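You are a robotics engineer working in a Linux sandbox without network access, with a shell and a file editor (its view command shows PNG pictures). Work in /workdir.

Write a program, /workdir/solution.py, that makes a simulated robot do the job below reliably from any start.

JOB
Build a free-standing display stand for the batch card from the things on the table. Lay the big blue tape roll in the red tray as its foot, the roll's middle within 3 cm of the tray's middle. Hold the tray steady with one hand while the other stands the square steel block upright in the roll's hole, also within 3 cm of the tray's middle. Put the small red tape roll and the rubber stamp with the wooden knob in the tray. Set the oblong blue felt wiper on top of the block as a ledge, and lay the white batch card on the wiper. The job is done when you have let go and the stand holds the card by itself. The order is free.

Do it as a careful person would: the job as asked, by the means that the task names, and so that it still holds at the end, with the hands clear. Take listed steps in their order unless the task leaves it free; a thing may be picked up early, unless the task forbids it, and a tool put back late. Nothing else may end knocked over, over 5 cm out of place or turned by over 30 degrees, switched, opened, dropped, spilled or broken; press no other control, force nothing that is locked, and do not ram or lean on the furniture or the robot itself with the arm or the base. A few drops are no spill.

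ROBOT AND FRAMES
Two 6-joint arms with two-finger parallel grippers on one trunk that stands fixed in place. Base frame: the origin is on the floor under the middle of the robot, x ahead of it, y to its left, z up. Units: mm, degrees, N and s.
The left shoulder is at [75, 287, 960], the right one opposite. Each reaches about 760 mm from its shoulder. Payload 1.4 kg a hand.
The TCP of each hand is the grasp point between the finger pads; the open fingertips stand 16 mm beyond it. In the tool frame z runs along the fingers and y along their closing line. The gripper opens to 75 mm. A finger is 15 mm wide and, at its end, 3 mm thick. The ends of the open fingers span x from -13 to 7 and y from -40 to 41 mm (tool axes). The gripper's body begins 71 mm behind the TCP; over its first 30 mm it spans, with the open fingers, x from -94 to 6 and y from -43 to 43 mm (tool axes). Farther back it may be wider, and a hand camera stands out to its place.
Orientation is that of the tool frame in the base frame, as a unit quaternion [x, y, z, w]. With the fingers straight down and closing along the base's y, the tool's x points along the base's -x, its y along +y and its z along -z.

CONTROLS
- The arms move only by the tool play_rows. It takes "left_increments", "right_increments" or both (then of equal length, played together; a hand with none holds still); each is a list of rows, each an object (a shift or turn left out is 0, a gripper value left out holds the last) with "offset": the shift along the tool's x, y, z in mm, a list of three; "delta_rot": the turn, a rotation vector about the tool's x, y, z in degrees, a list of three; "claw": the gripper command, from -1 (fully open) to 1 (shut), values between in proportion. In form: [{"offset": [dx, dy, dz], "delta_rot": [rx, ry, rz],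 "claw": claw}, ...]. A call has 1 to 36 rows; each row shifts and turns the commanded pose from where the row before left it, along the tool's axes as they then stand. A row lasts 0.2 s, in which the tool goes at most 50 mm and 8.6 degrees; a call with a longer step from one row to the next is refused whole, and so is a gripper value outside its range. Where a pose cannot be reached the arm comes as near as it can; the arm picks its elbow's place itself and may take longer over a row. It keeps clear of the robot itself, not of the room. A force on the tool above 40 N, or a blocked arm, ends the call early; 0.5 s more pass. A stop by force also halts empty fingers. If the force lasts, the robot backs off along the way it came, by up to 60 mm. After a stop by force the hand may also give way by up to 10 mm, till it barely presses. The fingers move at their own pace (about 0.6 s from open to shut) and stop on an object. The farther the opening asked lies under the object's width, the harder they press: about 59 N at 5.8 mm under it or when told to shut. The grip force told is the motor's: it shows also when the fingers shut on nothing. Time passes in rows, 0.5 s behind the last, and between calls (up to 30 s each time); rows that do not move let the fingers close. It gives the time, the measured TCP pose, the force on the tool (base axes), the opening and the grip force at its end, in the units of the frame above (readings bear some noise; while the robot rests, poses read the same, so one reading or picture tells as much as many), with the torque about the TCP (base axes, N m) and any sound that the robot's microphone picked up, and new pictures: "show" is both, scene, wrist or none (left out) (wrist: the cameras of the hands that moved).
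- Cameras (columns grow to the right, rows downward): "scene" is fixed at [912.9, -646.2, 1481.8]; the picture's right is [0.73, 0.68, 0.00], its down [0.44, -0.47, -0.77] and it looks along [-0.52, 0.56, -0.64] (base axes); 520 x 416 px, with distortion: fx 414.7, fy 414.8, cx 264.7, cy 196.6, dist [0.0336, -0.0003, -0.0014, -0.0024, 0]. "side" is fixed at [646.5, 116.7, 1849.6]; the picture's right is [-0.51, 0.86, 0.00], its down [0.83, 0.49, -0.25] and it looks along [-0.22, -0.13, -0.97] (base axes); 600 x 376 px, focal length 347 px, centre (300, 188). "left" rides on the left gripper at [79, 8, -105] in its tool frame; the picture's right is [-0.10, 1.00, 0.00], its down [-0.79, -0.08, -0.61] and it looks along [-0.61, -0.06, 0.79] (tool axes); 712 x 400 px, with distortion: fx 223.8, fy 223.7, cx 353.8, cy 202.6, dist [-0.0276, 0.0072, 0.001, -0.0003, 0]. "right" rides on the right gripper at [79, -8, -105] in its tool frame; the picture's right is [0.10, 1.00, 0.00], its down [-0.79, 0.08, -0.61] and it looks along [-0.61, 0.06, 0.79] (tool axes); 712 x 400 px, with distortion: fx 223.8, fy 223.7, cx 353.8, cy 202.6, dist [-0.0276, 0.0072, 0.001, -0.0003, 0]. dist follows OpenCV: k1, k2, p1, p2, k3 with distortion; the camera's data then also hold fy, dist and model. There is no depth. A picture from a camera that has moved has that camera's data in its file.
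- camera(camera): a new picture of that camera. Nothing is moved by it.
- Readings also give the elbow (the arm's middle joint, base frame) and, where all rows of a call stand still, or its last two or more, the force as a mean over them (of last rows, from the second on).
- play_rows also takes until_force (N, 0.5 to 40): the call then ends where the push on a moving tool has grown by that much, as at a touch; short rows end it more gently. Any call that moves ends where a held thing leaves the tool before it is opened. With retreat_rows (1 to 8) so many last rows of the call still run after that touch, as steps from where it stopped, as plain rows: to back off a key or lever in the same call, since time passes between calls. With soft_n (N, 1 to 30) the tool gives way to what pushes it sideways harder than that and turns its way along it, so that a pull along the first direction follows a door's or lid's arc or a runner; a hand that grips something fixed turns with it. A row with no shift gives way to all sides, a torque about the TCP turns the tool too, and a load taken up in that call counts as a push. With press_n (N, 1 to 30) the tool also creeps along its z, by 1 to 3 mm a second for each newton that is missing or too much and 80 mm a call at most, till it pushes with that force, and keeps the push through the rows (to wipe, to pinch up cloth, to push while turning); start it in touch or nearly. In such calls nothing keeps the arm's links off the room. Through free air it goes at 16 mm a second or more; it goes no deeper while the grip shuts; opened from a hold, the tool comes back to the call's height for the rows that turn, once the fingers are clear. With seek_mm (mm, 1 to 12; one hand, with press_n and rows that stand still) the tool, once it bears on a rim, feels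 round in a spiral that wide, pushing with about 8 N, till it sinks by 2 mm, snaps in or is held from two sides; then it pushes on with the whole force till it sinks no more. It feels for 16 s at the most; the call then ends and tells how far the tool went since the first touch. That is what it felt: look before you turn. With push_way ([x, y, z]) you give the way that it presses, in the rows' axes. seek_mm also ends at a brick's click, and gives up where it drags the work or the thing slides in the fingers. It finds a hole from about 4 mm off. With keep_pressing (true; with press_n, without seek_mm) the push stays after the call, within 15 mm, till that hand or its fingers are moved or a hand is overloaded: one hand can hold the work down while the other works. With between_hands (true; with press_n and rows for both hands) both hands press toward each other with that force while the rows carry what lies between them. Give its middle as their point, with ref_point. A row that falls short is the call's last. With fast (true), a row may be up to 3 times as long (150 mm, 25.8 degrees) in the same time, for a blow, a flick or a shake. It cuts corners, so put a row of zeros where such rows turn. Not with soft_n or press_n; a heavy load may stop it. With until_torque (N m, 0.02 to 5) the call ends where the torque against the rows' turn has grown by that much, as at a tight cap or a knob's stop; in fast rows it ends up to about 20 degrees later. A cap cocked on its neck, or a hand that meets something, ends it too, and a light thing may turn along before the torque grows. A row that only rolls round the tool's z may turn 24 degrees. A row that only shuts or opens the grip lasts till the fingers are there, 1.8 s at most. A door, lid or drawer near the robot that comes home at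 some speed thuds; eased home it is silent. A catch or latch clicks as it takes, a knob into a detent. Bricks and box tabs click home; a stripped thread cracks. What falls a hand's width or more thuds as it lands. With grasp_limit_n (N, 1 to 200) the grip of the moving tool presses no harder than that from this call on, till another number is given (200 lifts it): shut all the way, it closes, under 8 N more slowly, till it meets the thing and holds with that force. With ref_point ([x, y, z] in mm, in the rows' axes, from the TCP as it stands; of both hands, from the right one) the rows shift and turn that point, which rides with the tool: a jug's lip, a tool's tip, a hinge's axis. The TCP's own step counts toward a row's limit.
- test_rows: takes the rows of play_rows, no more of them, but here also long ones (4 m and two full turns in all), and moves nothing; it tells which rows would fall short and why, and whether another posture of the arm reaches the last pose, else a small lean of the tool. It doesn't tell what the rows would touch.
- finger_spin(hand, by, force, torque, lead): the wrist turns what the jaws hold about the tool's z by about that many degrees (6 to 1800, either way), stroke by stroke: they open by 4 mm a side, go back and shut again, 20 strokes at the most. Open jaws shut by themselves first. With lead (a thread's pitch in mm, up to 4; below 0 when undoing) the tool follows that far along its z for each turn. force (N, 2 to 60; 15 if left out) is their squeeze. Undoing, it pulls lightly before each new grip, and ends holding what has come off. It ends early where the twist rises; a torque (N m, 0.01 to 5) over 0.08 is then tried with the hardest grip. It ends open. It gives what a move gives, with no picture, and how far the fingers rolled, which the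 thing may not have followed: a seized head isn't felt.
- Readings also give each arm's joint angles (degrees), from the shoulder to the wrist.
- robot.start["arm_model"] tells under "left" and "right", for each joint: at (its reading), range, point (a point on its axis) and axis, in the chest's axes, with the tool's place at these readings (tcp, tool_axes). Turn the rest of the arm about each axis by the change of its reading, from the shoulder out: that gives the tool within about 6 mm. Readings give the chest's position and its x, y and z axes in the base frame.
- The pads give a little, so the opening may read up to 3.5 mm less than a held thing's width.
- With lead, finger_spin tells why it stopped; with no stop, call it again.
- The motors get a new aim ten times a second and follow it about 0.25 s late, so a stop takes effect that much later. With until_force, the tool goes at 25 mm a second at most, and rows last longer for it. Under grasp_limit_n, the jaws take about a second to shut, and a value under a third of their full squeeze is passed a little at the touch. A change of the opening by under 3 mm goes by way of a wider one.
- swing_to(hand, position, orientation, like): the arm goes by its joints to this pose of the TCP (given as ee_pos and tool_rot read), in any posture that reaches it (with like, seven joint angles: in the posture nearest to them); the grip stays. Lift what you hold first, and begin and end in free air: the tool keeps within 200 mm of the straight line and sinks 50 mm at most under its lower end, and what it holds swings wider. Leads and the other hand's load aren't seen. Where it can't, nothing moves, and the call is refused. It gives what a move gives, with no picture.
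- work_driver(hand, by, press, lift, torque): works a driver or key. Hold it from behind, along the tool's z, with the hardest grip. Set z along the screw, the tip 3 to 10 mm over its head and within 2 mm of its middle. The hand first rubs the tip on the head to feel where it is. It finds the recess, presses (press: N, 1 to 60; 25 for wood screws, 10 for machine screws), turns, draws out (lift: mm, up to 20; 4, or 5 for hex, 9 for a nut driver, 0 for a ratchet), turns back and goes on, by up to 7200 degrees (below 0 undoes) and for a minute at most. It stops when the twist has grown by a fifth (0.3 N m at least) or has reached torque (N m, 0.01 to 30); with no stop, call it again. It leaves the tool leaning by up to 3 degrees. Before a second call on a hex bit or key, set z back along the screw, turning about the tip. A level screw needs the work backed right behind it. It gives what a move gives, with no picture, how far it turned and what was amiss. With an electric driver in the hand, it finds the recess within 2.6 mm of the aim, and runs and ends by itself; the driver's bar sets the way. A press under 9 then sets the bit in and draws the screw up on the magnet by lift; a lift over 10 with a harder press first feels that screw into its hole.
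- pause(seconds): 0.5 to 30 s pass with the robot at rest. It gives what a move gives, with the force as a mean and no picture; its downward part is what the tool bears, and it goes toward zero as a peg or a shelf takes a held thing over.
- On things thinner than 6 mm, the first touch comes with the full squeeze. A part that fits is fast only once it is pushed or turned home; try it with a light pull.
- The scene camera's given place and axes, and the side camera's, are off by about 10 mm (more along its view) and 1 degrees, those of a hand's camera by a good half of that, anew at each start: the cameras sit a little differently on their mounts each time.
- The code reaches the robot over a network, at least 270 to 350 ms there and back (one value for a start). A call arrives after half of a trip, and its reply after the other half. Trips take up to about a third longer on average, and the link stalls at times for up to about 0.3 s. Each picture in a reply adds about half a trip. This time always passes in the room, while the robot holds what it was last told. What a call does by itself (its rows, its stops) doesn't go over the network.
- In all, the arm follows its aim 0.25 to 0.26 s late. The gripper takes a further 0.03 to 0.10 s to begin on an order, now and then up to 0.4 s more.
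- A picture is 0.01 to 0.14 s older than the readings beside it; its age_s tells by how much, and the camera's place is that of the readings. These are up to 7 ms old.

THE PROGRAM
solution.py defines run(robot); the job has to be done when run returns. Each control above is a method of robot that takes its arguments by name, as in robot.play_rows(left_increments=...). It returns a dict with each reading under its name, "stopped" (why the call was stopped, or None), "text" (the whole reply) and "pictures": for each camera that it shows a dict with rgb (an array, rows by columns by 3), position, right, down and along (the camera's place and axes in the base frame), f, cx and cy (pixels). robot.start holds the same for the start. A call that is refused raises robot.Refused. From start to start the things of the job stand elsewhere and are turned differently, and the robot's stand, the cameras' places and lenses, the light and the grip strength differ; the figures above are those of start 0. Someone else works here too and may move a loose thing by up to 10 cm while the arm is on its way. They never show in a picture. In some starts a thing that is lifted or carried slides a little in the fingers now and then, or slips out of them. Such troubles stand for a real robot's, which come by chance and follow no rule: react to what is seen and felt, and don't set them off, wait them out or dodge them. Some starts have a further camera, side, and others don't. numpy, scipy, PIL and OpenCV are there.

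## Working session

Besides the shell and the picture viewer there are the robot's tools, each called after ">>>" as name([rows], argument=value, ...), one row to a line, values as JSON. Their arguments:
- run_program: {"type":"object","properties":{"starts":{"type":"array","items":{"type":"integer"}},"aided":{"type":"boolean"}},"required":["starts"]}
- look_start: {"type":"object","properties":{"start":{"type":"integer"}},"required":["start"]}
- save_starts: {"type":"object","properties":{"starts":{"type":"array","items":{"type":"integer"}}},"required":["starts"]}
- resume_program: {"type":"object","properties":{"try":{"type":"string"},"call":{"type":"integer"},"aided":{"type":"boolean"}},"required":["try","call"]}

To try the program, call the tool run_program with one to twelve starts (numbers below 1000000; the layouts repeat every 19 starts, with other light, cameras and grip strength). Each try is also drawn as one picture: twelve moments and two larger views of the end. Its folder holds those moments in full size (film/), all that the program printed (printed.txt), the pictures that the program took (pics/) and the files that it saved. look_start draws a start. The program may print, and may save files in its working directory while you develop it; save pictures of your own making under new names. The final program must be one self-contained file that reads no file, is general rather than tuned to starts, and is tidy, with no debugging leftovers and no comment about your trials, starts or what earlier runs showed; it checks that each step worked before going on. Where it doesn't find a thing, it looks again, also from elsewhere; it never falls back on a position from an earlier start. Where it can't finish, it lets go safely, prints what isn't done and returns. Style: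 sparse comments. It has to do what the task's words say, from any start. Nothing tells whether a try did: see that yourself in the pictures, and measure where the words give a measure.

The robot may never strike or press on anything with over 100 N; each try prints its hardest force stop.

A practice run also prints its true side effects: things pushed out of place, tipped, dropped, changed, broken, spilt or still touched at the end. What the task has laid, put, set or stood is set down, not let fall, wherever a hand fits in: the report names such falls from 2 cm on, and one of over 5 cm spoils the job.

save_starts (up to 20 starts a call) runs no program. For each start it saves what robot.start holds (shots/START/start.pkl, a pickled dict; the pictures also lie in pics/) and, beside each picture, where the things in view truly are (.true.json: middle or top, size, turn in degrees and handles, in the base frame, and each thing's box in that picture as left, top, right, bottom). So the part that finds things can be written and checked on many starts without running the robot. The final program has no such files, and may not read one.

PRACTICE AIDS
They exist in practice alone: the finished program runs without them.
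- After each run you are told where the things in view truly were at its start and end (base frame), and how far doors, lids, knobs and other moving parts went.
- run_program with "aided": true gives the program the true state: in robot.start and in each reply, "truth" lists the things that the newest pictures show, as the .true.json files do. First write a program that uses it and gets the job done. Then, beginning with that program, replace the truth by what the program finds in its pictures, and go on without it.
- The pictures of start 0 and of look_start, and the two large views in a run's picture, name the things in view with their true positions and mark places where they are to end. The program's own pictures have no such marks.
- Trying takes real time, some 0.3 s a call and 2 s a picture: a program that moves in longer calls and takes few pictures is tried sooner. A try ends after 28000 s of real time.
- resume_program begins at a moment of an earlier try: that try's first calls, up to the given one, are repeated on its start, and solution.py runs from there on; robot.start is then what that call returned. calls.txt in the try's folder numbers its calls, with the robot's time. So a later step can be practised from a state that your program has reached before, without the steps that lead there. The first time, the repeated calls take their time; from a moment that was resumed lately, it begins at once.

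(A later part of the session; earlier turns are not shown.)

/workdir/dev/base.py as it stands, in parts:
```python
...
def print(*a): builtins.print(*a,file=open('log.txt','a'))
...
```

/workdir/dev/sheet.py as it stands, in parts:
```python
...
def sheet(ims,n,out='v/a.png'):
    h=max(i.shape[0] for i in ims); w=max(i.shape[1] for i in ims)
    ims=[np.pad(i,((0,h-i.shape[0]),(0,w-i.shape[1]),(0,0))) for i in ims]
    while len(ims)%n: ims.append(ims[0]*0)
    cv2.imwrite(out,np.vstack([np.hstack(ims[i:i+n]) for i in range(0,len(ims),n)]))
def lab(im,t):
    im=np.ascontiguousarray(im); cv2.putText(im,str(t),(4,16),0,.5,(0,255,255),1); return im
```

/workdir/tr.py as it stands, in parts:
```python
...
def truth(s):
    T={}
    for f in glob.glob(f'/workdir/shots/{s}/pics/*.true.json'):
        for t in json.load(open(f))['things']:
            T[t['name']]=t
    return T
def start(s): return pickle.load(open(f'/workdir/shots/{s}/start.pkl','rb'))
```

```bash
cd /workdir; ls -la . dev runs; cat dev/base.py; cat tr.py
```

```text
.:
total 40
drwxr-xr-x  8 agent agent 4096 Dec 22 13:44 .
drwxr-xr-x 22 root  root  4096 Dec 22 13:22 ..
drwxr-xr-x  2 agent agent 4096 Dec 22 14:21 dev
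drwxr-xr-x  2 agent agent 4096 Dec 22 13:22 pics
drwxr-xr-x 11 agent agent 4096 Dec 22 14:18 runs
drwxr-xr-x 40 agent agent 4096 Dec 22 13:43 shots
-rw-r--r--  1 agent agent 3234 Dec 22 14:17 solution.py
drwxr-xr-x  3 agent agent 4096 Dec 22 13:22 start0
-rw-r--r--  1 agent agent  275 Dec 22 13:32 tr.py
drwxr-xr-x  2 agent agent 4096 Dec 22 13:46 v

dev:
total 1132
drwxr-xr-x 2 agent agent    4096 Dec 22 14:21 .
drwxr-xr-x 8 agent agent    4096 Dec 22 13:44 ..
-rw-r--r-- 1 agent agent 1098368 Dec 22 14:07 H.npy
-rw-r--r-- 1 agent agent    2481 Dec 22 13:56 base.py
-rw-r--r-- 1 agent agent    1685 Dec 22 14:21 col.py
-rw-r--r-- 1 agent agent    1494 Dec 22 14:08 dims.py
-rw-r--r-- 1 agent agent     953 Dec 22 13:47 e1.py
-rw-r--r-- 1 agent agent    1349 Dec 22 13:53 e2.py
-rw-r--r-- 1 agent agent    1755 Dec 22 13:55 e3.py
-rw-r--r-- 1 agent agent    3401 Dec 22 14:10 fing.py
-rw-r--r-- 1 agent agent    2065 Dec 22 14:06 hmap.py
-rw-r--r-- 1 agent agent     688 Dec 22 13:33 kin.py
-rw-r--r-- 1 agent agent     444 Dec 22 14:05 sheet.py
-rw-r--r-- 1 agent agent    7061 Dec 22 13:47 vis0.py

runs:
total 44
drwxr-xr-x 11 agent agent 4096 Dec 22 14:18 .
drwxr-xr-x  8 agent agent 4096 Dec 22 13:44 ..
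drwxr-xr-x  4 agent agent 4096 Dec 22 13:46 003_start0
drwxr-xr-x  4 agent agent 4096 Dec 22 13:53 004_start0
drwxr-xr-x  4 agent agent 4096 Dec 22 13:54 004_start1
drwxr-xr-x  4 agent agent 4096 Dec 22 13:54 004_start2
drwxr-xr-x  4 agent agent 4096 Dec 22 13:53 004_start3
drwxr-xr-x  4 agent agent 4096 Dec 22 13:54 004_start4
drwxr-xr-x  4 agent agent 4096 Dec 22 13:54 004_start5
drwxr-xr-x  4 agent agent 4096 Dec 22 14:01 005_start0
drwxr-xr-x  4 agent agent 4096 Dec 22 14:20 006_start0
import numpy as np, cv2, pickle, time
from scipy.spatial.transform import Rotation as Rot
np.set_printoptions(precision=1,suppress=True,linewidth=200)
SIDE={'left':1,'right':-1}
def rv(v): return cv2.Rodrigues(np.asarray(v,float))[0]
def logr(R): return Rot.from_matrix(R).as_rotvec()
def tool(az,tilt,roll=0.):
    return Rot.from_euler('ZYZ',[az,180-tilt,roll],degrees=True).as_matrix()
def ik(h,p,R):
    s=SIDE[h]
    W=p-166.3*R[:,2]-44*R[:,0]-np.array([60,300*s,960])
    yaw=np.arctan2(W[1],W[0]); L=rv([0,0,-yaw])@R
    z=L[:,2]; pitch=np.arctan2(-z[2],z[0]); j5=np.arcsin(np.clip(z[1],-1,1))
    M=rv([0,0,-j5])@rv([0,-pitch,0])@L
    j6=np.arctan2(M[2,1],M[1,1])
    r=np.hypot(W[0],W[1])-20-74*np.cos(pitch); hh=W[2]+74*np.sin(pitch)
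    d=np.hypot(r,hh); a,b=264,252.2
    bend=np.arccos(np.clip((d*d-a*a-b*b)/(2*a*b),-1,1))
    j2=np.arctan2(r,hh)-np.arctan2(b*np.sin(bend),a+b*np.cos(bend))
    j3=bend+np.arctan2(60,245); j4=pitch-j2-(j3-np.pi/2)
    return np.degrees([-s*yaw,j2,0,j3,j4,np.pi/2+s*j5,-s*j6]),d
LOG=[]
import builtins
def print(*a): builtins.print(*a,file=open('log.txt','a'))
class Arm:
    def __init__(s,robot,h):
        s.r=robot; s.h=h; s.last=robot.start; s.p,s.R=s.read()
    def read(s,r=None):
        r=r or s.last
        return np.array(r[s.h+'_ee_pos']),Rot.from_quat(r[s.h+'_tool_rot']).as_matrix()
    def rows(s,p,R,step=40,rstep=8):
        w=logr(s.R.T@R); n=max(1,int(np.ceil(max(np.linalg.norm(p-s.p)/step,np.degrees(np.linalg.norm(w))/rstep))))
        out=[]; d=(p-s.p)/n; Rc=s.R
        for i in range(n):
            out.append({'offset':(Rc.T@d).tolist(),'delta_rot':np.degrees(w/n).tolist()}); Rc=Rc@rv(w/n)
        s.p=np.array(p,float); s.R=R
        return out
    def play(s,rows,tag='',**k):
        r=s.r.play_rows(**{s.h+'_increments':rows},**k); s.last=r
        p,R=s.read()
        print(tag,s.h,'t',r['time'],'cmd',s.p,'err',p-s.p,'rot',np.degrees(logr(R@s.R.T)),'F',r[s.h+'_force'],'gap',r[s.h+'_finger_gap'],r[s.h+'_grip_force'],'dq',r[s.h+'_joint angles']-ik(s.h,s.p,s.R)[0],r['stopped'])
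        LOG.append(dict(r,tag=tag,hand=s.h,cp=s.p.copy(),cR=s.R.copy()))
        return r
    def go(s,p,R=None,tag='',step=40,still=2,**k):
        return s.play(s.rows(np.array(p,float),s.R if R is None else R,step)+[{}]*still,tag,**k)
    def claw(s,c,tag='',**k):
        return s.play([{'claw':c},{},{}],tag,**k)
def run(robot):
    try: main(robot)
    finally: pickle.dump([robot.start]+LOG,open('log.pkl','wb'))
import json,glob,pickle
def truth(s):
    T={}
    for f in glob.glob(f'/workdir/shots/{s}/pics/*.true.json'):
        for t in json.load(open(f))['things']:
            T[t['name']]=t
    return T
def start(s): return pickle.load(open(f'/workdir/shots/{s}/start.pkl','rb'))
```

```bash
cd /workdir; cat dev/vis0.py; cat dev/fing.py; cat dev/kin.py; cat dev/sheet.py
```

```text
import numpy as np, cv2
from scipy.spatial import ConvexHull
from scipy.spatial.transform import Rotation as Rot
from scipy.optimize import least_squares
np.set_printoptions(precision=1,suppress=True,linewidth=200)
def rv(v): return cv2.Rodrigues(np.asarray(v,float))[0]
def logr(R): return Rot.from_matrix(R).as_rotvec()
def rz(d): return rv([0,0,np.radians(d)])
class Solid:
    def __init__(s,pts):
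        s.pts=pts=np.asarray(pts,float); H=ConvexHull(pts); eq=H.equations
        s.planes=np.unique(eq.round(5),axis=0)
        E=[]
        for i,(tri,nb) in enumerate(zip(H.simplices,H.neighbors)):
            for k,j in enumerate(nb):
                if j>i and eq[i,:3]@eq[j,:3]<0.99999: E.append((*np.delete(tri,k),i,j))
        E=np.array(E); s.a,s.b,s.f1,s.f2=pts[E[:,0]],pts[E[:,1]],eq[E[:,2]],eq[E[:,3]]
        s.mid=pts.mean(0)
    def hides(s,eye,P,grow=0.):
        e=s.planes[:,:3]@eye+s.planes[:,3]-grow; d=(P-eye)@s.planes[:,:3].T
        t=-e/np.where(abs(d)<1e-9,1e-9,d)
        return np.maximum(np.where(d<0,t,0).max(1),0)<np.minimum(np.where(d>=0,t,1).min(1),1)
def box(l,w,z0,z1,r=0,re=0):
    if not r: return Solid([[x*l/2,y*w/2,z] for x in(-1,1) for y in(-1,1) for z in(z0,z1)])
    P=[]
    prof=[(r,z0)]+[(r-re+re*np.cos(b),z1-re+re*np.sin(b)) for b in (np.linspace(0,np.pi/2,4) if re else [0])]
    for x in(-1,1):
        for y in(-1,1):
            for a in np.linspace(0,np.pi/2,4):
                for q,z in prof: P.append([x*(l/2-r+q*np.cos(a)),y*(w/2-r+q*np.sin(a)),z])
    return Solid(P)
def lathe(prof,n=40):
    a=np.arange(n)*2*np.pi/n
    return Solid([[r*np.cos(t),r*np.sin(t),z] for r,z in prof for t in a])
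class View:
    def __init__(s,pic):
        s.rgb=pic['rgb']; s.img=s.rgb.astype(np.float32)
        s.f=np.array([pic['f'],pic.get('fy',pic['f'])]); s.c=np.array([pic['cx'],pic['cy']])
        s.dist=np.array(pic.get('dist',np.zeros(5)),float)
        s.R=Rot.from_matrix(np.array([pic['right'],pic['down'],pic['along']]).T).as_matrix(); s.t=np.array(pic['position'],float)
        s.R0,s.t0=s.R.copy(),s.t.copy()
    def pix(s,C):
        z=np.maximum(C[:,2],1.); x=np.clip(C[:,0]/z,-3,3); y=np.clip(C[:,1]/z,-3,3); r=x*x+y*y; k1,k2,p1,p2,k3=s.dist
        g=1+r*(k1+r*(k2+r*k3))
        return np.stack([x*g+2*p1*x*y+p2*(r+2*x*x),y*g+p1*(r+2*y*y)+2*p2*x*y],1)*s.f+s.c+s.off
    off=0.
    def project(s,P): return s.pix((np.atleast_2d(P)-s.t)@s.R)
    def sample(s,px,img=None):
        px=px.astype(np.float32)
        return cv2.remap(s.img if img is None else img,px[...,0],px[...,1],cv2.INTER_LINEAR,borderMode=cv2.BORDER_REPLICATE)
HUE={'tray':(358,16,.35),'red':(2,16,.35),'blue':(224,12,.42),'wiper':(206,10,.45),'stamp':(30,16,.3)}
def likeness(name,rgb):
    hsv=cv2.cvtColor(rgb/255,cv2.COLOR_RGB2HSV); h,w,sat=HUE[name]
    dh=abs((hsv[...,0]-h+180)%360-180)
    return np.clip((w*1.6-dh)/(w*.6),0,1)*np.clip((hsv[...,1]-sat+.08)/.16,0,1)*np.clip((hsv[...,2]-.08)/.08,0,1)
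DIM=dict(tr=4,bc=41,rc=19.5,wz0=6,wz1=16,wl=76,ww=26,wr=5,sz0=4,sz1=20,kr=16,wL=100,wW=50,wH=42,tL=330,tW=200,tH=50,bR=56,rR=31)
def shapes(D=DIM):
    k=D['kr']
    return {'tray':[box(D['tL'],D['tW'],0,D['tH'],D['tr'])],'blue':[lathe([(D['bR'],0),(D['bR'],25)])],'red':[lathe([(D['rR'],0),(D['rR'],19)])],
     'wiper':[box(D['wL'],D['wW'],D['wz0'],D['wz1'],3,2.5),box(D['wl'],D['ww'],D['wz1']-1,D['wH'],D['wr'],D['wr']-.3)],
     'stamp':[box(62,32,D['sz0'],D['sz1'],3,2.5),lathe([(8,19),(7,42)],12),lathe([(7,42)]+[(k*np.cos(b),78-k+k*np.sin(b)) for b in np.radians([-25,0,20,40,60,80])],20)],
     'block':[box(40,40,0,91)],'card':[box(127,76,0,1.5)],'tub':[lathe([(43,0),(43,30)])]}
NAMES={'reject tray':'tray','masking tape':'blue','insulating tape':'red','felt wiper':'wiper','rubber stamp':'stamp','height gauge block':'block','batch card':'card','thermal paste tub':'tub'}
def poses(truth): return {NAMES[t['name']]:(rz(t['yaw']),np.array([*t['centre'][:2],t['foot_top_z'][0]])) for t in truth if t['name'] in NAMES}
def contour(v,name,P,S,D=DIM,step=4):
    R,t=P[name]; eye=R.T@(v.t-t); X=[];T=[];I=[]
    for s in S[name]:
        u1=s.f1[:,:3]@eye+s.f1[:,3]>0; u2=s.f2[:,:3]@eye+s.f2[:,3]>0
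        k=(u1|u2) if name=='block' else u1!=u2
        a,b=s.a[k],s.b[k]
        n=np.clip(np.linalg.norm(v.project(a@R.T+t)-v.project(b@R.T+t),axis=1)/step,0,80); cum=np.r_[0,np.cumsum(n)]
        u=np.arange(.5,cum[-1]); i=np.searchsorted(cum,u)-1
        x=a[i]+(b-a)[i]*((u-cum[i])/n[i])[:,None]
        ok=np.ones(len(x),bool)
        for o in S[name]:
            if o is not s: ok&=~o.hides(eye,x,.5)
        X.append(x[ok]);T.append((b-a)[i][ok]);I.append(s.mid-x[ok])
    if name in('blue','red'):
        r,h=(D['bc'],25) if name=='blue' else (D['rc'],19)
        a=np.arange(32)*np.pi/16; o=np.stack([np.cos(a),np.sin(a),0*a],1)
        X.append(o*r+[0,0,h]);T.append(np.cross(o,[0,0,1]));I.append(o)
    X,T,I=map(np.concatenate,(X,T,I)); W=X@R.T+t
    if not len(X): return X,X[:,:2],X[:,:2]
    px=v.project(W); d=v.project(W+T@R.T*1e-3)-px; n=d[:,::-1]*[1,-1]; n/=np.linalg.norm(n,axis=1)[:,None]+1e-12
    n*=-np.sign(((v.project(W+I@R.T*1e-3)-px)*n).sum(1))[:,None]
    h,w=v.rgb.shape[:2]
    ok=(px[:,0]>3)&(px[:,0]<w-4)&(px[:,1]>3)&(px[:,1]<h-4)&((W-v.t)@v.R[:,2]>15)
    for m,(R2,t2) in P.items():
        if m!=name:
            for o in S[m]: ok&=~o.hides(R2.T@(v.t-t2),(W-t2)@R2,0)
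    return X[ok],px[ok],n[ok]
def match(v,name,px,n,reach):
    u=np.arange(-reach-3,reach+3.01,.5); prof=v.sample(px[:,None]+n[:,None]*u[None,:,None])
    g=np.linalg.norm(prof[:,7:-5]-prof[:,5:-7],axis=2)
    if name in HUE:
        c=likeness(name,prof); w=np.clip((c[:,:-12]+c[:,2:-10])/2-(c[:,12:]+c[:,10:-2])/2,0,1); sc=np.sqrt(g)*w; thr=1.5
    else: sc=np.sqrt(g); thr=3
    uu=u[6:-6]; pk=np.zeros_like(g,bool); pk[:,1:-1]=(g[:,1:-1]>=g[:,2:])&(g[:,1:-1]>g[:,:-2]); sc=sc*pk
    k=np.clip((sc*np.exp(-.5*(uu/reach)**2)).argmax(1),1,len(uu)-2); i=np.arange(len(k))
    a,b,c=g[i,k-1],g[i,k],g[i,k+1]
    return uu[k]+np.clip(.25*(c-a)/(2*b-a-c+1e-6),-.3,.3), sc[i,k]>thr
def fitcam(v,P,S,names,reaches=(25,16,10,6,4,3,3),D=DIM):
    for reach in reaches:
        W=[];Q=[];N=[]
        for m in names:
            if m not in P or (m not in HUE and reach>4): continue
            X,px,n=contour(v,m,P,S,D)
            if len(X)<4: continue
            d,ok=match(v,m,px,n,reach); W.append((X@P[m][0].T+P[m][1])[ok]);Q.append((px+n*d[:,None])[ok]);N.append(n[ok])
        W,Q,N=map(np.concatenate,(W,Q,N))
        def res(x):
            v.R=rv(np.radians(x[:3]))@v.R0; v.t=v.t0+x[3:]
            r=((v.project(W)-Q)*N).sum(1); c=max(reach/5,.6)
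            return np.r_[np.sign(r)*c*np.sqrt(np.log1p((r/c)**2)),x[:3]/4*c,x[3:]/12*c]
        x=least_squares(res,np.r_[np.degrees(logr(v.R@v.R0.T)),v.t-v.t0]).x; r=res(x)
    return x,np.median(abs(r)),len(r)
def draw(v,P,S,z=2):
    im=cv2.resize(v.rgb[:,:,::-1],None,fx=z,fy=z,interpolation=cv2.INTER_CUBIC)
    for m in P:
        for p in contour(v,m,P,S)[1]: cv2.circle(im,tuple(int(round((a+.5)*z-.5)) for a in p),1,(0,255,0),-1)
    return im
import sys,pickle; sys.path.insert(0,'dev'); sys.path.insert(0,'.')
from vis0 import *
from tr import *
from scipy.sparse import lil_matrix
np.set_printoptions(precision=2)
def tv(d,h):
    v=View(d['pictures'][h]); R=Rot.from_quat(d[h+'_tool_rot']).as_matrix(); v.R0=v.R=R.T@v.R; v.t0=v.t=R.T@(v.t-d[h+'_ee_pos']); v.s=1 if h=='left' else -1; return v
V=[tv(start(s),h) for s in range(38) for h in('left','right')]
for k in(0,1): print('nominal',np.mean([v.t for v in V[k::2]],0),np.std([v.t for v in V[k::2]],0),np.degrees(np.mean([logr(v.R) for v in V[k::2]],0)),np.degrees(np.std([logr(v.R) for v in V[k::2]],0)))
v=V[0]
def tri(a,b,s): 
    return least_squares(lambda X:np.r_[v.project(X)[0]-a,v.project(X-[0,37.4*s,0])[0]-b],[0,40.*s,0]).x
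def onp(a,ax,val): return least_squares(lambda X:np.r_[v.project(X)[0]-a,X[ax]-val],[0,0.,0]).x
A=[tri((180,302.5),(282.5,301),-1),tri((192,283),(287,282),-1),tri((267,211),(342,206),-1),tri((289.7,182.5),(350.5,176.8),-1),onp((292.7,182.3),1,-37.5),onp((296.7,197),1,-37.5),onp((296,325),1,-39.5)]
B=[tri((554.5,305),(428,317),1),tri((513,253),(408,260),1),tri((441.5,197),(364.5,204),1),tri((419.7,171),(356,176),1),onp((416.3,171.3),1,37.5),onp((414.8,184),1,37.5),onp((430,288),1,39.3)]
P=np.array([A,B]); print(P)
U=[np.linspace(.15,.85,n) for n in(5,12,7,2,4,12)]
def pts(P,s):
    X=[];T=[]
    for f,sg in zip(P,(1,-1)):
        for i,u in enumerate(U): X.append(f[i]+(f[i+1]-f[i])*u[:,None]); T.append(np.tile((f[i+1]-f[i])*sg*s,(len(u),1)))
    return np.concatenate(X)*[1,s,1],np.concatenate(T)*[1,s,1]
def m(v,P,reach):
    X,T=pts(P,v.s); px=v.project(X); d=v.project(X+T*1e-3)-px; n=d[:,::-1]*[1,-1]; n/=np.linalg.norm(n,axis=1)[:,None]
    u=np.arange(-reach-3,reach+3.01,.5); prof=v.sample(px[:,None]+n[:,None]*u[None,:,None]); 
    lum=prof@[.4,.4,.2]; g=lum[:,7:-5]-lum[:,5:-7]; uu=u[6:-6]; sc=np.sqrt(np.maximum(g,0))*(prof[:,:-12].max(2)<75)*np.exp(-.5*(uu/reach)**2)
    sc[:,1:-1]*=(g[:,1:-1]>=g[:,2:])&(g[:,1:-1]>g[:,:-2])
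    k=np.clip(sc.argmax(1),1,len(uu)-2); i=np.arange(len(k)); a,b,c=g[i,k-1],g[i,k],g[i,k+1]
    return px+n*(uu[k]+np.clip(.25*(c-a)/(2*b-a-c+1e-6),-.3,.3))[:,None],n*(sc[i,k]>2.5)[:,None]
def res(v,x,P,c=.5):
    v.R=rv(np.radians(x[:3]))@v.R0; v.t=v.t0+x[3:]; r=((v.project(pts(P,v.s)[0])-v.Q)*v.N).sum(1)
    return np.r_[np.sign(r)*np.sqrt(np.log1p((r/c)**2)),x[:3]/.4,x[3:]/3]
for v in V: v.x=np.zeros(6)
P0=P.copy()
for it in range(5):
    for v in V:
        for reach in ((14,9,5,3) if it==0 else (3,)):
            v.Q,v.N=m(v,P,reach); v.x=least_squares(lambda x:res(v,x,P,max(.5,reach/5)),v.x,max_nfev=8).x; res(v,v.x,P)
    print(np.mean([v.x for v in V[::2]],0),np.mean([v.x for v in V[1::2]],0),np.std([v.x for v in V],0),np.median([np.median(abs(res(v,v.x,P))) for v in V]))
    sig=np.ones(P.shape)*3; sig[:,4:6,1]=.1; sig[:,3:5,2]=.1; P0[:,3:5,2]=16
    H=np.diag(1/sig.ravel()**2); g=H@(P-P0).ravel()
    for v in V:
        r=res(v,v.x,P); Jx=np.array([(res(v,v.x+e*1e-3,P)-r)*1e3 for e in np.eye(6)]).T; Jp=np.array([(res(v,v.x,P+e.reshape(P.shape)*1e-3)-r)*1e3 for e in np.eye(P.size)]).T; res(v,v.x,P)
        M=np.eye(len(r))-Jx@np.linalg.pinv(Jx); H+=Jp.T@M@Jp; g+=Jp.T@M@r
    P=P-np.linalg.solve(H,g).reshape(P.shape)
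    for v in V: v.x=least_squares(lambda x:res(v,x,P,2),v.x,max_nfev=8).x; res(v,v.x,P)
print(P.round(1).tolist()); print([v.x.round(1).tolist() for v in V[:12]])
import numpy as np, cv2, pickle, time
from scipy.spatial.transform import Rotation as Rot

def rv(v): return cv2.Rodrigues(np.asarray(v,float))[0]
def logr(R): return Rot.from_matrix(R).as_rotvec()
def tool(az,tilt,roll=0.):
    return Rot.from_euler('ZYZ',[az,180-tilt,roll],degrees=True).as_matrix()
def fk(m,q):
    R=np.eye(3); t=np.zeros(3); pts=[]
    for a,p,at,qq in zip(m['axis'],m['point'],m['at'],q):
        a=np.array(a); p=np.array(p)
        pts.append(R@p+t)
        if not a.any(): continue
        r=rv(a/np.linalg.norm(a)*np.radians(qq-at))
        t=t+R@(p-r@p); R=R@r
    return R@np.array(m['tcp'])+t+[0,0,960], R@np.array(m['tool_axes']).T, np.array(pts)+[0,0,960]
import sys,pickle,cv2,numpy as np
def sheet(ims,n,out='v/a.png'):
    h=max(i.shape[0] for i in ims); w=max(i.shape[1] for i in ims)
    ims=[np.pad(i,((0,h-i.shape[0]),(0,w-i.shape[1]),(0,0))) for i in ims]
    while len(ims)%n: ims.append(ims[0]*0)
    cv2.imwrite(out,np.vstack([np.hstack(ims[i:i+n]) for i in range(0,len(ims),n)]))
def lab(im,t):
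    im=np.ascontiguousarray(im); cv2.putText(im,str(t),(4,16),0,.5,(0,255,255),1); return im
```

```bash
cd /workdir; cat dev/e3.py; cat dev/col.py; python -c "
from tr import *
import numpy as np
np.set_printoptions(precision=3,suppress=True,linewidth=200)
s=start(0); print(s.keys()); print(s['arm_model']); print({k:(v if k!='rgb' else 0) for k,v in s['pictures']['left'].items()})
for i in range(19):
    T=truth(i); print(i,' '.join('%s(%d,%d,%d)'%(k,*T[n]['centre'][:2],T[n]['yaw']) for k,n in [('T','reject tray'),('B','masking tape'),('R','insulating tape'),('K','height gauge block'),('S','rubber stamp'),('W','felt wiper'),('C','batch card')]), np.round(start(i)['left_ee_pos']), np.round(start(i)['right_ee_pos']))
print(truth(0))
"
```

```text
import sys,pickle; sys.path.insert(0,'dev'); sys.path.insert(0,'.')
from vis0 import *
from kin import fk
from tr import start
np.set_printoptions(precision=1)
Q0=np.array([0,25,80,60,90,0])
blocks=dict(dq=[3]*6,her=[.5]*3,het=[4]*3,bt=[10]*3,br=[3]*3,gain=[3]*6,wr=[4]*3,tr=[4]*3)
models=[('dq','her','het'),('dq','her','het','gain'),('dq','her','het','br','bt'),('dq','her','het','wr'),('dq','her','het','br'),('dq','her','het','br','bt','gain')]
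tot={m:[] for m in models}
for s in range(6):
  C=pickle.load(open(f'runs/004_start{s}/cams.pkl','rb')); M=start(s)['arm_model']
  for c in('left','right'):
    O=[o for o in C if o['c']==c and o['n']>200]
    for o in O: o['fk']=fk(M[c],o['q'])
    for m in models:
        def un(x):
            D={k:np.zeros(len(v)) for k,v in blocks.items()}; i=0
            for k in m: D[k]=x[i:i+len(D[k])]; i+=len(D[k])
            return D
        def res(x):
            out=[]; D=un(x)
            for o in O:
                q=np.array(o['q']); p0,R0,_=o['fk']; p,R,pts=fk(M[c],q+np.insert(D['dq']+D['gain']*(np.delete(q,2)-Q0)/100,2,0))
                B=rv(np.radians(D['br'])); p=B@(p-pts[0])+pts[0]+D['bt']; R=rv(np.radians(D['wr']))@B@R
                Rc=R@rv(np.radians(D['her']))@R0.T@o['R0']; tc=p+R@(R0.T@(o['t0']-p0)+D['het'])
                out.append(np.r_[np.degrees(logr(o['R']@Rc.T))*4,o['t']-tc])
            return np.array(out)
        sig=np.concatenate([blocks[k] for k in m])
        x=least_squares(lambda x:np.r_[res(x).ravel(),x/sig],0.*sig,loss='soft_l1',f_scale=2,max_nfev=12).x; r=res(x); rms=(np.sqrt((r**2).mean(0))/[.4,.4,.4,1,1,1]); tot[m].append(rms)
        if s in(0,4): print(s,c,' '.join(f'{k}{un(x)[k]}' for k in m),'rms',rms)
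for m in models: print(m,np.mean(tot[m],0))
import sys,pickle; sys.path.insert(0,'dev'); sys.path.insert(0,'.')
from vis0 import *
from tr import *
D=dict(DIM,wl=78,ww=24,wz0=9,wz1=14,sz0=6,sz1=17,rc=20.5); S=shapes(D); V=[]
for s in range(38):
    P=poses(truth(s).values()); d=start(s)
    for c in('scene','side'):
        v=View(d['pictures'][c]); fitcam(v,P,S,['tray','blue','red','wiper','stamp'],D=D); V.append((v,P))
for s in range(6):
    d=f'runs/004_start{s}'; L=pickle.load(open(d+'/log.pkl','rb')); P=poses(L[0]['truth'])
    for o in pickle.load(open(d+'/cams.pkl','rb'))[::2]:
        if o['n']<200: continue
        v=View(L[o['i']]['pictures'][o['c']]); v.R,v.t=o['R'],o['t']; V.append((v,P))
A={}; G=[]
for v,P in V:
    im=v.img[::4,::4].reshape(-1,3); k=(im.min(1)>50)&(im.max(1)<240)&(im.min(1)>.55*im.max(1)); g=np.median(im[k]/im[k].mean(1,keepdims=True),0); G.append(g)
    for m in list(HUE)+['card']:
        X,px,n=contour(v,m,P,S,D)
        if v.rgb.shape[1]==712: k=px[:,1]<165; px,n=px[k],n[k]
        if len(px)<8: continue
        for sg,t in((-1,'in'),(1,'out')):
            for wb in(0,1):
                c=v.sample((px+sg*2*n)[None])/(g if wb else 1); h=cv2.cvtColor(c.astype(np.float32)/255,cv2.COLOR_RGB2HSV)[0]
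                if m in('tray','red'): h[:,0]=(h[:,0]+180)%360-180
                A.setdefault((m,t,wb),[]).append(h)
np.set_printoptions(precision=2); print(np.percentile(G,[0,50,100],0))
for k,a in A.items():
    med=np.array([np.median(x,0) for x in a]); a=np.concatenate(a)
    print(k,'H',np.percentile(a[:,0],[5,50,95]).round(),np.percentile(med[:,0],[1,99]).round(),'S',np.percentile(a[:,1],[5,50,90]),np.percentile(med[:,1],[1,99]),'V',np.percentile(a[:,2],[3,50,95]))
dict_keys(['stopped', 'text', 'time', 'left_ee_pos', 'left_tool_rot', 'left_force', 'left_wrist_torque', 'left_finger_gap', 'left_grip_force', 'left_joint angles', 'left_elbow', 'right_ee_pos', 'right_tool_rot', 'right_force', 'right_wrist_torque', 'right_finger_gap', 'right_grip_force', 'right_joint angles', 'right_elbow', 'chest position', 'chest axes', 'pictures', 'arm_model'])
{'left': {'at': [40.52, 10.07, 0.0, 84.1, 85.59, 89.74, 40.31], 'range': [[-148.0, 173.0], [-88.0, 118.0], [0.0, 0.0], [2.0, 175.0], [-88.0, 88.0], [2.0, 178.0], [-118.0, 118.0]], 'point': [[60.0, 300.0, -40.9], [75.2, 287.0, 0.0], [75.2, 287.0, 0.0], [110.3, 257.0, 259.9], [299.3, 95.4, 302.0], [329.6, 69.6, 228.1], [299.6, 95.0, 192.7]], 'axis': [[0.0, 0.0, -1.0], [0.6497, 0.7602, 0.0], [0.0, 0.0, 0.0], [0.6497, 0.7602, 0.0], [0.6497, 0.7602, 0.0], [0.7602, -0.6497, 0.0042], [-0.0003, 0.0062, 1.0]], 'slides': [False, False, False, False, False, False, False], 'tcp': [255.6, 94.4, 61.7], 'tool_axes': [[-1.0, 0.0037, -0.0003], [0.0037, 1.0, -0.0062], [0.0003, -0.0062, -1.0]]}, 'right': {'at': [-34.24, 5.62, 0.0, 89.19, 84.96, 90.61, -33.96], 'range': [[-148.0, 173.0], [-88.0, 118.0], [0.0, 0.0], [2.0, 175.0], [-88.0, 88.0], [2.0, 178.0], [-118.0, 118.0]], 'point': [[60.0, -300.0, -40.9], [76.5, -311.2, 0.0], [76.5, -311.2, 0.0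], [97.9, -325.8, 262.7], [303.9, -466.0, 302.0], [336.8, -488.4, 228.1], [304.1, -466.6, 192.7]], 'axis': [[0.0, 0.0, 1.0], [0.5626, 0.8267, 0.0], [0.0, 0.0, 0.0], [0.5626, 0.8267, 0.0], [0.5626, 0.8267, 0.0], [-0.8267, 0.5626, -0.004], [-0.0027, -0.011, -0.9999]], 'slides': [False, False, False, False, False, False, False], 'tcp': [259.7, -467.8, 61.8], 'tool_axes': [[-1.0, 0.0049, 0.0026], [0.0049, 0.9999, -0.011], [-0.0027, -0.011, -0.9999]]}}
{'position': array([ 176.5,  102.7, 1126.5]), 'right': array([ 0.101,  0.995, -0.005]), 'down': array([ 0.787, -0.077,  0.613]), 'along': array([ 0.609, -0.066, -0.79 ]), 'f': 223.8, 'cx': 353.8, 'cy': 202.6, 'fy': 223.7, 'dist': array([-0.028,  0.007,  0.001, -0.   ,  0.   ]), 'model': 'radial', 'age_s': 0.048, 'rgb': 0}
0 T(560,13,-82) B(611,-241,-179) R(644,359,-70) K(588,223,178) S(483,-458,-151) W(423,-301,-92) C(460,290,-90) [ 256.   94. 1022.] [ 260. -468. 1022.]
1 T(526,3,84) B(664,-271,107) R(730,404,55) K(645,343,36) S(562,-434,45) W(505,-271,-8) C(510,290,-90) [ 253.   99. 1022.] [ 264. -457. 1018.]
2 T(557,23,17) B(582,-204,76) R(584,295,72) K(659,215,-162) S(537,-365,-119) W(464,-203,-89) C(460,290,-90) [ 292.  159. 1022.] [ 265. -457. 1018.]
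3 T(465,-44,3) B(555,-407,-98) R(540,291,-177) K(624,128,178) S(527,-506,-165) W(380,-351,56) C(410,190,-90) [ 262.   83. 1022.] [ 233. -500. 1021.]
4 T(479,30,158) B(538,-339,-158) R(510,397,-175) K(526,283,-17) S(413,-453,169) W(397,-305,166) C(410,290,-90) [ 257.   97. 1022.] [ 263. -466. 1020.]
5 T(616,-25,87) B(611,-291,99) R(530,341,-18) K(592,218,18) S(540,-493,-152) W(483,-320,-78) C(460,240,-90) [ 264.   68. 1022.] [ 251. -478. 1020.]
6 T(475,-152,25) B(558,-415,-6) R(519,300,140) K(503,50,-147) S(439,-477,-14) W(398,-371,160) C(410,190,-90) [ 307.  298. 1022.] [ 210. -515. 1021.]
7 T(518,-149,6) B(555,-348,-101) R(631,274,3) K(473,24,-21) S(415,-504,152) W(379,-345,-164) C(410,190,-90) [ 306.  300. 1020.] [ 210. -509. 1022.]
8 T(542,-71,160) B(586,-395,167) R(561,421,-54) K(619,189,-39) S(421,-436,-105) W(445,-299,13) C(460,240,-90) [ 257.   89. 1022.] [ 244. -485. 1019.]
9 T(604,-62,87) B(611,-321,-21) R(690,389,-119) K(555,315,112) S(453,-511,-82) W(441,-320,-145) C(460,240,-90) [ 262.   72. 1022.] [ 250. -478. 1022.]
10 T(543,-87,104) B(521,-396,91) R(650,302,-68) K(506,134,-72) S(383,-571,125) W(379,-351,60) C(410,190,-90) [ 264.   70. 1022.] [ 227. -505. 1020.]
11 T(520,7,-166) B(591,-411,-48) R(609,409,18) K(699,186,41) S(446,-426,61) W(489,-213,-94) C(460,240,-90) [ 262.   80. 1021.] [ 258. -471. 1020.]
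12 T(589,-141,-8) B(673,-347,-9) R(715,231,105) K(676,105,-99) S(469,-570,-147) W(536,-342,-103) C(510,190,-90) [ 264.   73. 1022.] [ 225. -505. 1020.]
13 T(543,-65,-179) B(581,-288,86) R(605,462,123) K(605,232,-180) S(557,-434,104) W(454,-216,-1) C(460,290,-90) [ 252.  101. 1021.] [ 258. -471. 1020.]
14 T(634,12,-100) B(647,-306,26) R(745,415,-93) K(632,258,69) S(468,-465,-173) W(496,-271,158) C(510,290,-90) [ 251.  105. 1021.] [ 260. -462. 1018.]
15 T(505,-70,-2) B(547,-291,-168) R(467,436,38) K(547,230,-19) S(512,-393,11) W(393,-278,143) C(410,290,-90) [ 251.  105. 1022.] [ 252. -472. 1018.]
16 T(580,76,-4) B(625,-349,-125) R(663,386,93) K(669,240,148) S(541,-472,-137) W(493,-283,71) C(510,290,-90) [ 293.  158. 1021.] [ 265. -462. 1020.]
17 T(552,-106,3) B(603,-314,11) R(663,312,-96) K(628,138,179) S(561,-534,173) W(444,-336,36) C(460,190,-90) [ 306.  300. 1021.] [ 233. -500. 1020.]
18 T(600,-39,-35) B(624,-301,107) R(611,390,-29) K(643,233,114) S(652,-442,148) W(485,-276,-32) C(510,240,-90) [ 260.   83. 1021.] [ 255. -474. 1023.]
{'masking tape': {'name': 'masking tape', 'centre': [611.0, -241.0, 792.0], 'size': [112.0, 112.0, 25.0], 'yaw': -179.0, 'tilt': 0, 'foot_top_z': [780.0, 805.0], 'box': [206, 252, 224, 269]}, 'reject tray': {'name': 'reject tray', 'centre': [560.0, 13.0, 805.0], 'size': [330.0, 200.0, 50.0], 'yaw': -82.0, 'tilt': 0, 'foot_top_z': [780.0, 830.0], 'box': [244, 201, 414, 297]}, 'height gauge block': {'name': 'height gauge block', 'centre': [588.0, 223.0, 825.0], 'size': [40.0, 40.0, 91.0], 'yaw': 178.0, 'tilt': 0, 'foot_top_z': [780.0, 871.0], 'box': [415, 245, 430, 292]}, 'insulating tape': {'name': 'insulating tape', 'centre': [644.0, 359.0, 789.0], 'size': [62.0, 62.0, 19.0], 'yaw': -70.0, 'tilt': 0, 'foot_top_z': [780.0, 799.0]}, 'rubber stamp':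 {'name': 'rubber stamp', 'centre': [483.0, -458.0, 819.0], 'size': [62.0, 32.0, 78.0], 'yaw': -151.0, 'tilt': 0, 'foot_top_z': [780.0, 858.0], 'handles': [[483.0, -458.0, 841.0]], 'box': [83, 226, 136, 266]}, 'felt wiper': {'name': 'felt wiper', 'centre': [423.0, -301.0, 801.0], 'size': [100.0, 50.0, 42.0], 'yaw': -92.0, 'tilt': 0, 'foot_top_z': [780.0, 822.0], 'box': [134, 199, 197, 229]}, 'batch card': {'name': 'batch card', 'centre': [460.0, 290.0, 811.0], 'size': [127.0, 76.0, 2.0], 'yaw': -90.0, 'tilt': 0, 'foot_top_z': [810.0, 812.0], 'box': [447, 195, 515, 229]}, 'main switch': {'name': 'main switch', 'centre': [475.0, -707.0, 852.0], 'handles': [[475.0, -707.0, 859.0]], 'moves': 'turns', 'axis': [0.0, 0.0, -1.0], 'pivot': [475.0, -707.0, 840.0], 'now': 0.0, 'shut_open': [-90.0, 0.0], 'box': [-14, 260, -5, 277]}, 'thermal paste tub': {'name': 'thermal paste tub', 'centre': [460.0, 290.0, 795.0], 'size': [86.0, 86.0, 30.0], 'yaw': -90.0, 'tilt': 0, 'foot_top_z': [780.0, 810.0], 'box': [447, 187, 490, 200]}, 'feed start button': {'name': 'feed start button', 'centre': [450.0, -780.0, 847.0], 'handles': [[450.0, -780.0, 853.0]], 'moves': 'slides', 'axis': [0.0, 0.0, -1.0], 'now': -0.0, 'shut_open': [0.0, 5.0]}, 'feed stop button': {'name': 'feed stop button', 'centre': [450.0, -840.0, 847.0], 'handles': [[450.0, -840.0, 853.0]], 'moves': 'slides', 'axis': [0.0, 0.0, -1.0], 'now': -0.0, 'shut_open': [0.0, 5.0]}}
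```

View /workdir/start0/pics/000_scene.png

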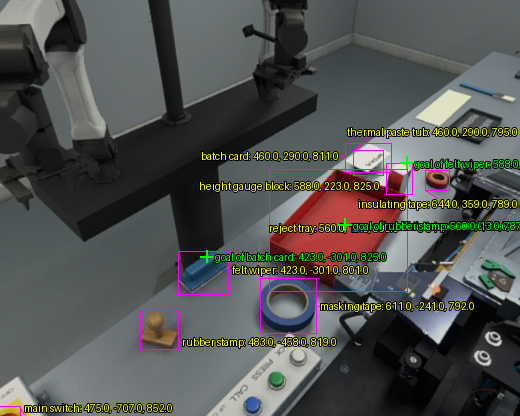

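View /workdir/start0/pics/000_side.png

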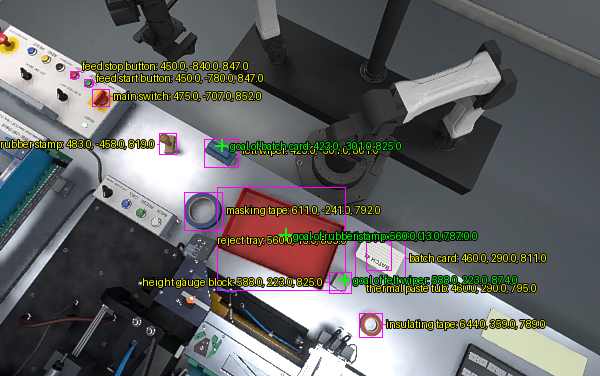

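```bash
cd /workdir; ls runs/003_start0 runs/003_start0/pics | head -40; ls runs/006_start0 runs/005_start0/pics; python - <<'E'
import sys,pickle; sys.path.insert(0,'dev')
from sheet import *
L=pickle.load(open('runs/005_start0/log.pkl','rb'))
ims=[]
for i,r in enumerate(L):
    for c,p in r.get('pictures',{}).items():
        if c in('left','right') and i>0: ims.append(lab(p['rgb'][:,:,::-1],f"{i} {c} {r.get('tag')}"))
print(len(ims)); sheet(ims[:9],3)
print(L[1]['text'])
E
```

```text
runs/003_start0:
calls.txt
film
film.png
log.pkl
pics
printed.txt
solution.py

runs/003_start0/pics:
000_left.json
000_left.png
000_right.json
000_right.png
000_scene.json
000_scene.png
000_side.json
000_side.png
001_left.json
001_left.png
002_left.json
002_left.png
005_left.json
005_left.png
006_left.json
006_left.png
009_left.json
009_left.png
010_left.json
010_left.png
013_left.json
013_left.png
014_left.json
014_left.png
017_left.json
017_left.png
017_scene.json
017_scene.png
018_left.json
018_left.png
runs/005_start0/pics:
000_left.json
000_left.png
000_right.json
000_right.png
000_scene.json
000_scene.png
000_side.json
000_side.png
004_left.json
004_left.png
004_scene.json
004_scene.png
010_left.json
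010_left.png
011_left.json
011_left.png
013_left.json
013_left.png
013_scene.json
013_scene.png
014_left.json
014_left.png
015_left.json
015_left.png
016_left.json
016_left.png
017_left.json
017_left.png
019_left.json
019_left.png
020_left.json
020_left.png
020_scene.json
020_scene.png
022_left.json
022_left.png
022_scene.json
022_scene.png
023_left.json
023_left.png
024_left.json
024_left.png
026_left.json
026_left.png
027_left.json
027_left.png
028_left.json
028_left.png
030_left.json
030_left.png
030_scene.json
030_scene.png
037_left.json
037_left.png
037_scene.json
037_scene.png
038_left.json
038_left.png
038_scene.json
038_scene.png
039_left.json
039_left.png
039_scene.json
039_scene.png
040_left.json
040_left.png
040_scene.json
040_scene.png
041_left.json
041_left.png
041_scene.json
041_scene.png
042_left.json
042_left.png
042_scene.json
042_scene.png
043_side.json
043_side.png

runs/006_start0:
calls.txt
film
film.png
log.pkl
log.txt
pics
printed.txt
solution.py
23
time: 3.7
left_ee_pos: [596.6, 449.0, 999.8]
left_tool_rot: [-0.113, 0.788, 0.086, 0.599]
left_force: [-5.0, -1.2, -0.5]
left_mean force: [-5.17, -1.46, -0.13]
left_wrist_torque: [-0.01, 0.04, 0.02]
left_finger_gap: 74.8
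left_grip_force: 0.0
left_joint angles: [-15.2, 19.2, 0.0, 108.6, -22.3, 91.1, 0.3]
left_elbow: [163.2, 328.8, 1210.4]
right_ee_pos: [259.6, -467.6, 1021.9]
right_tool_rot: [0.003, 1.0, -0.005, -0.002]
right_force: [-0.4, -0.1, 0.0]
right_mean force: [0.42, -0.47, 0.01]
right_wrist_torque: [0.01, -0.01, -0.01]
right_finger_gap: 74.8
right_grip_force: 0.0
right_joint angles: [-34.2, 5.6, 0.0, 89.2, 85.0, 90.6, -34.0]
right_elbow: [95.4, -328.1, 1223.5]
left joints allow a turn about the tool's z of: [120.0, -110.0]
chest position: [0.0, -0.0, 959.8]
chest axes: [[1.0, 0.0, 0.0], [0.0, 1.0, 0.0], [0.0, 0.0, 1.0]]
```

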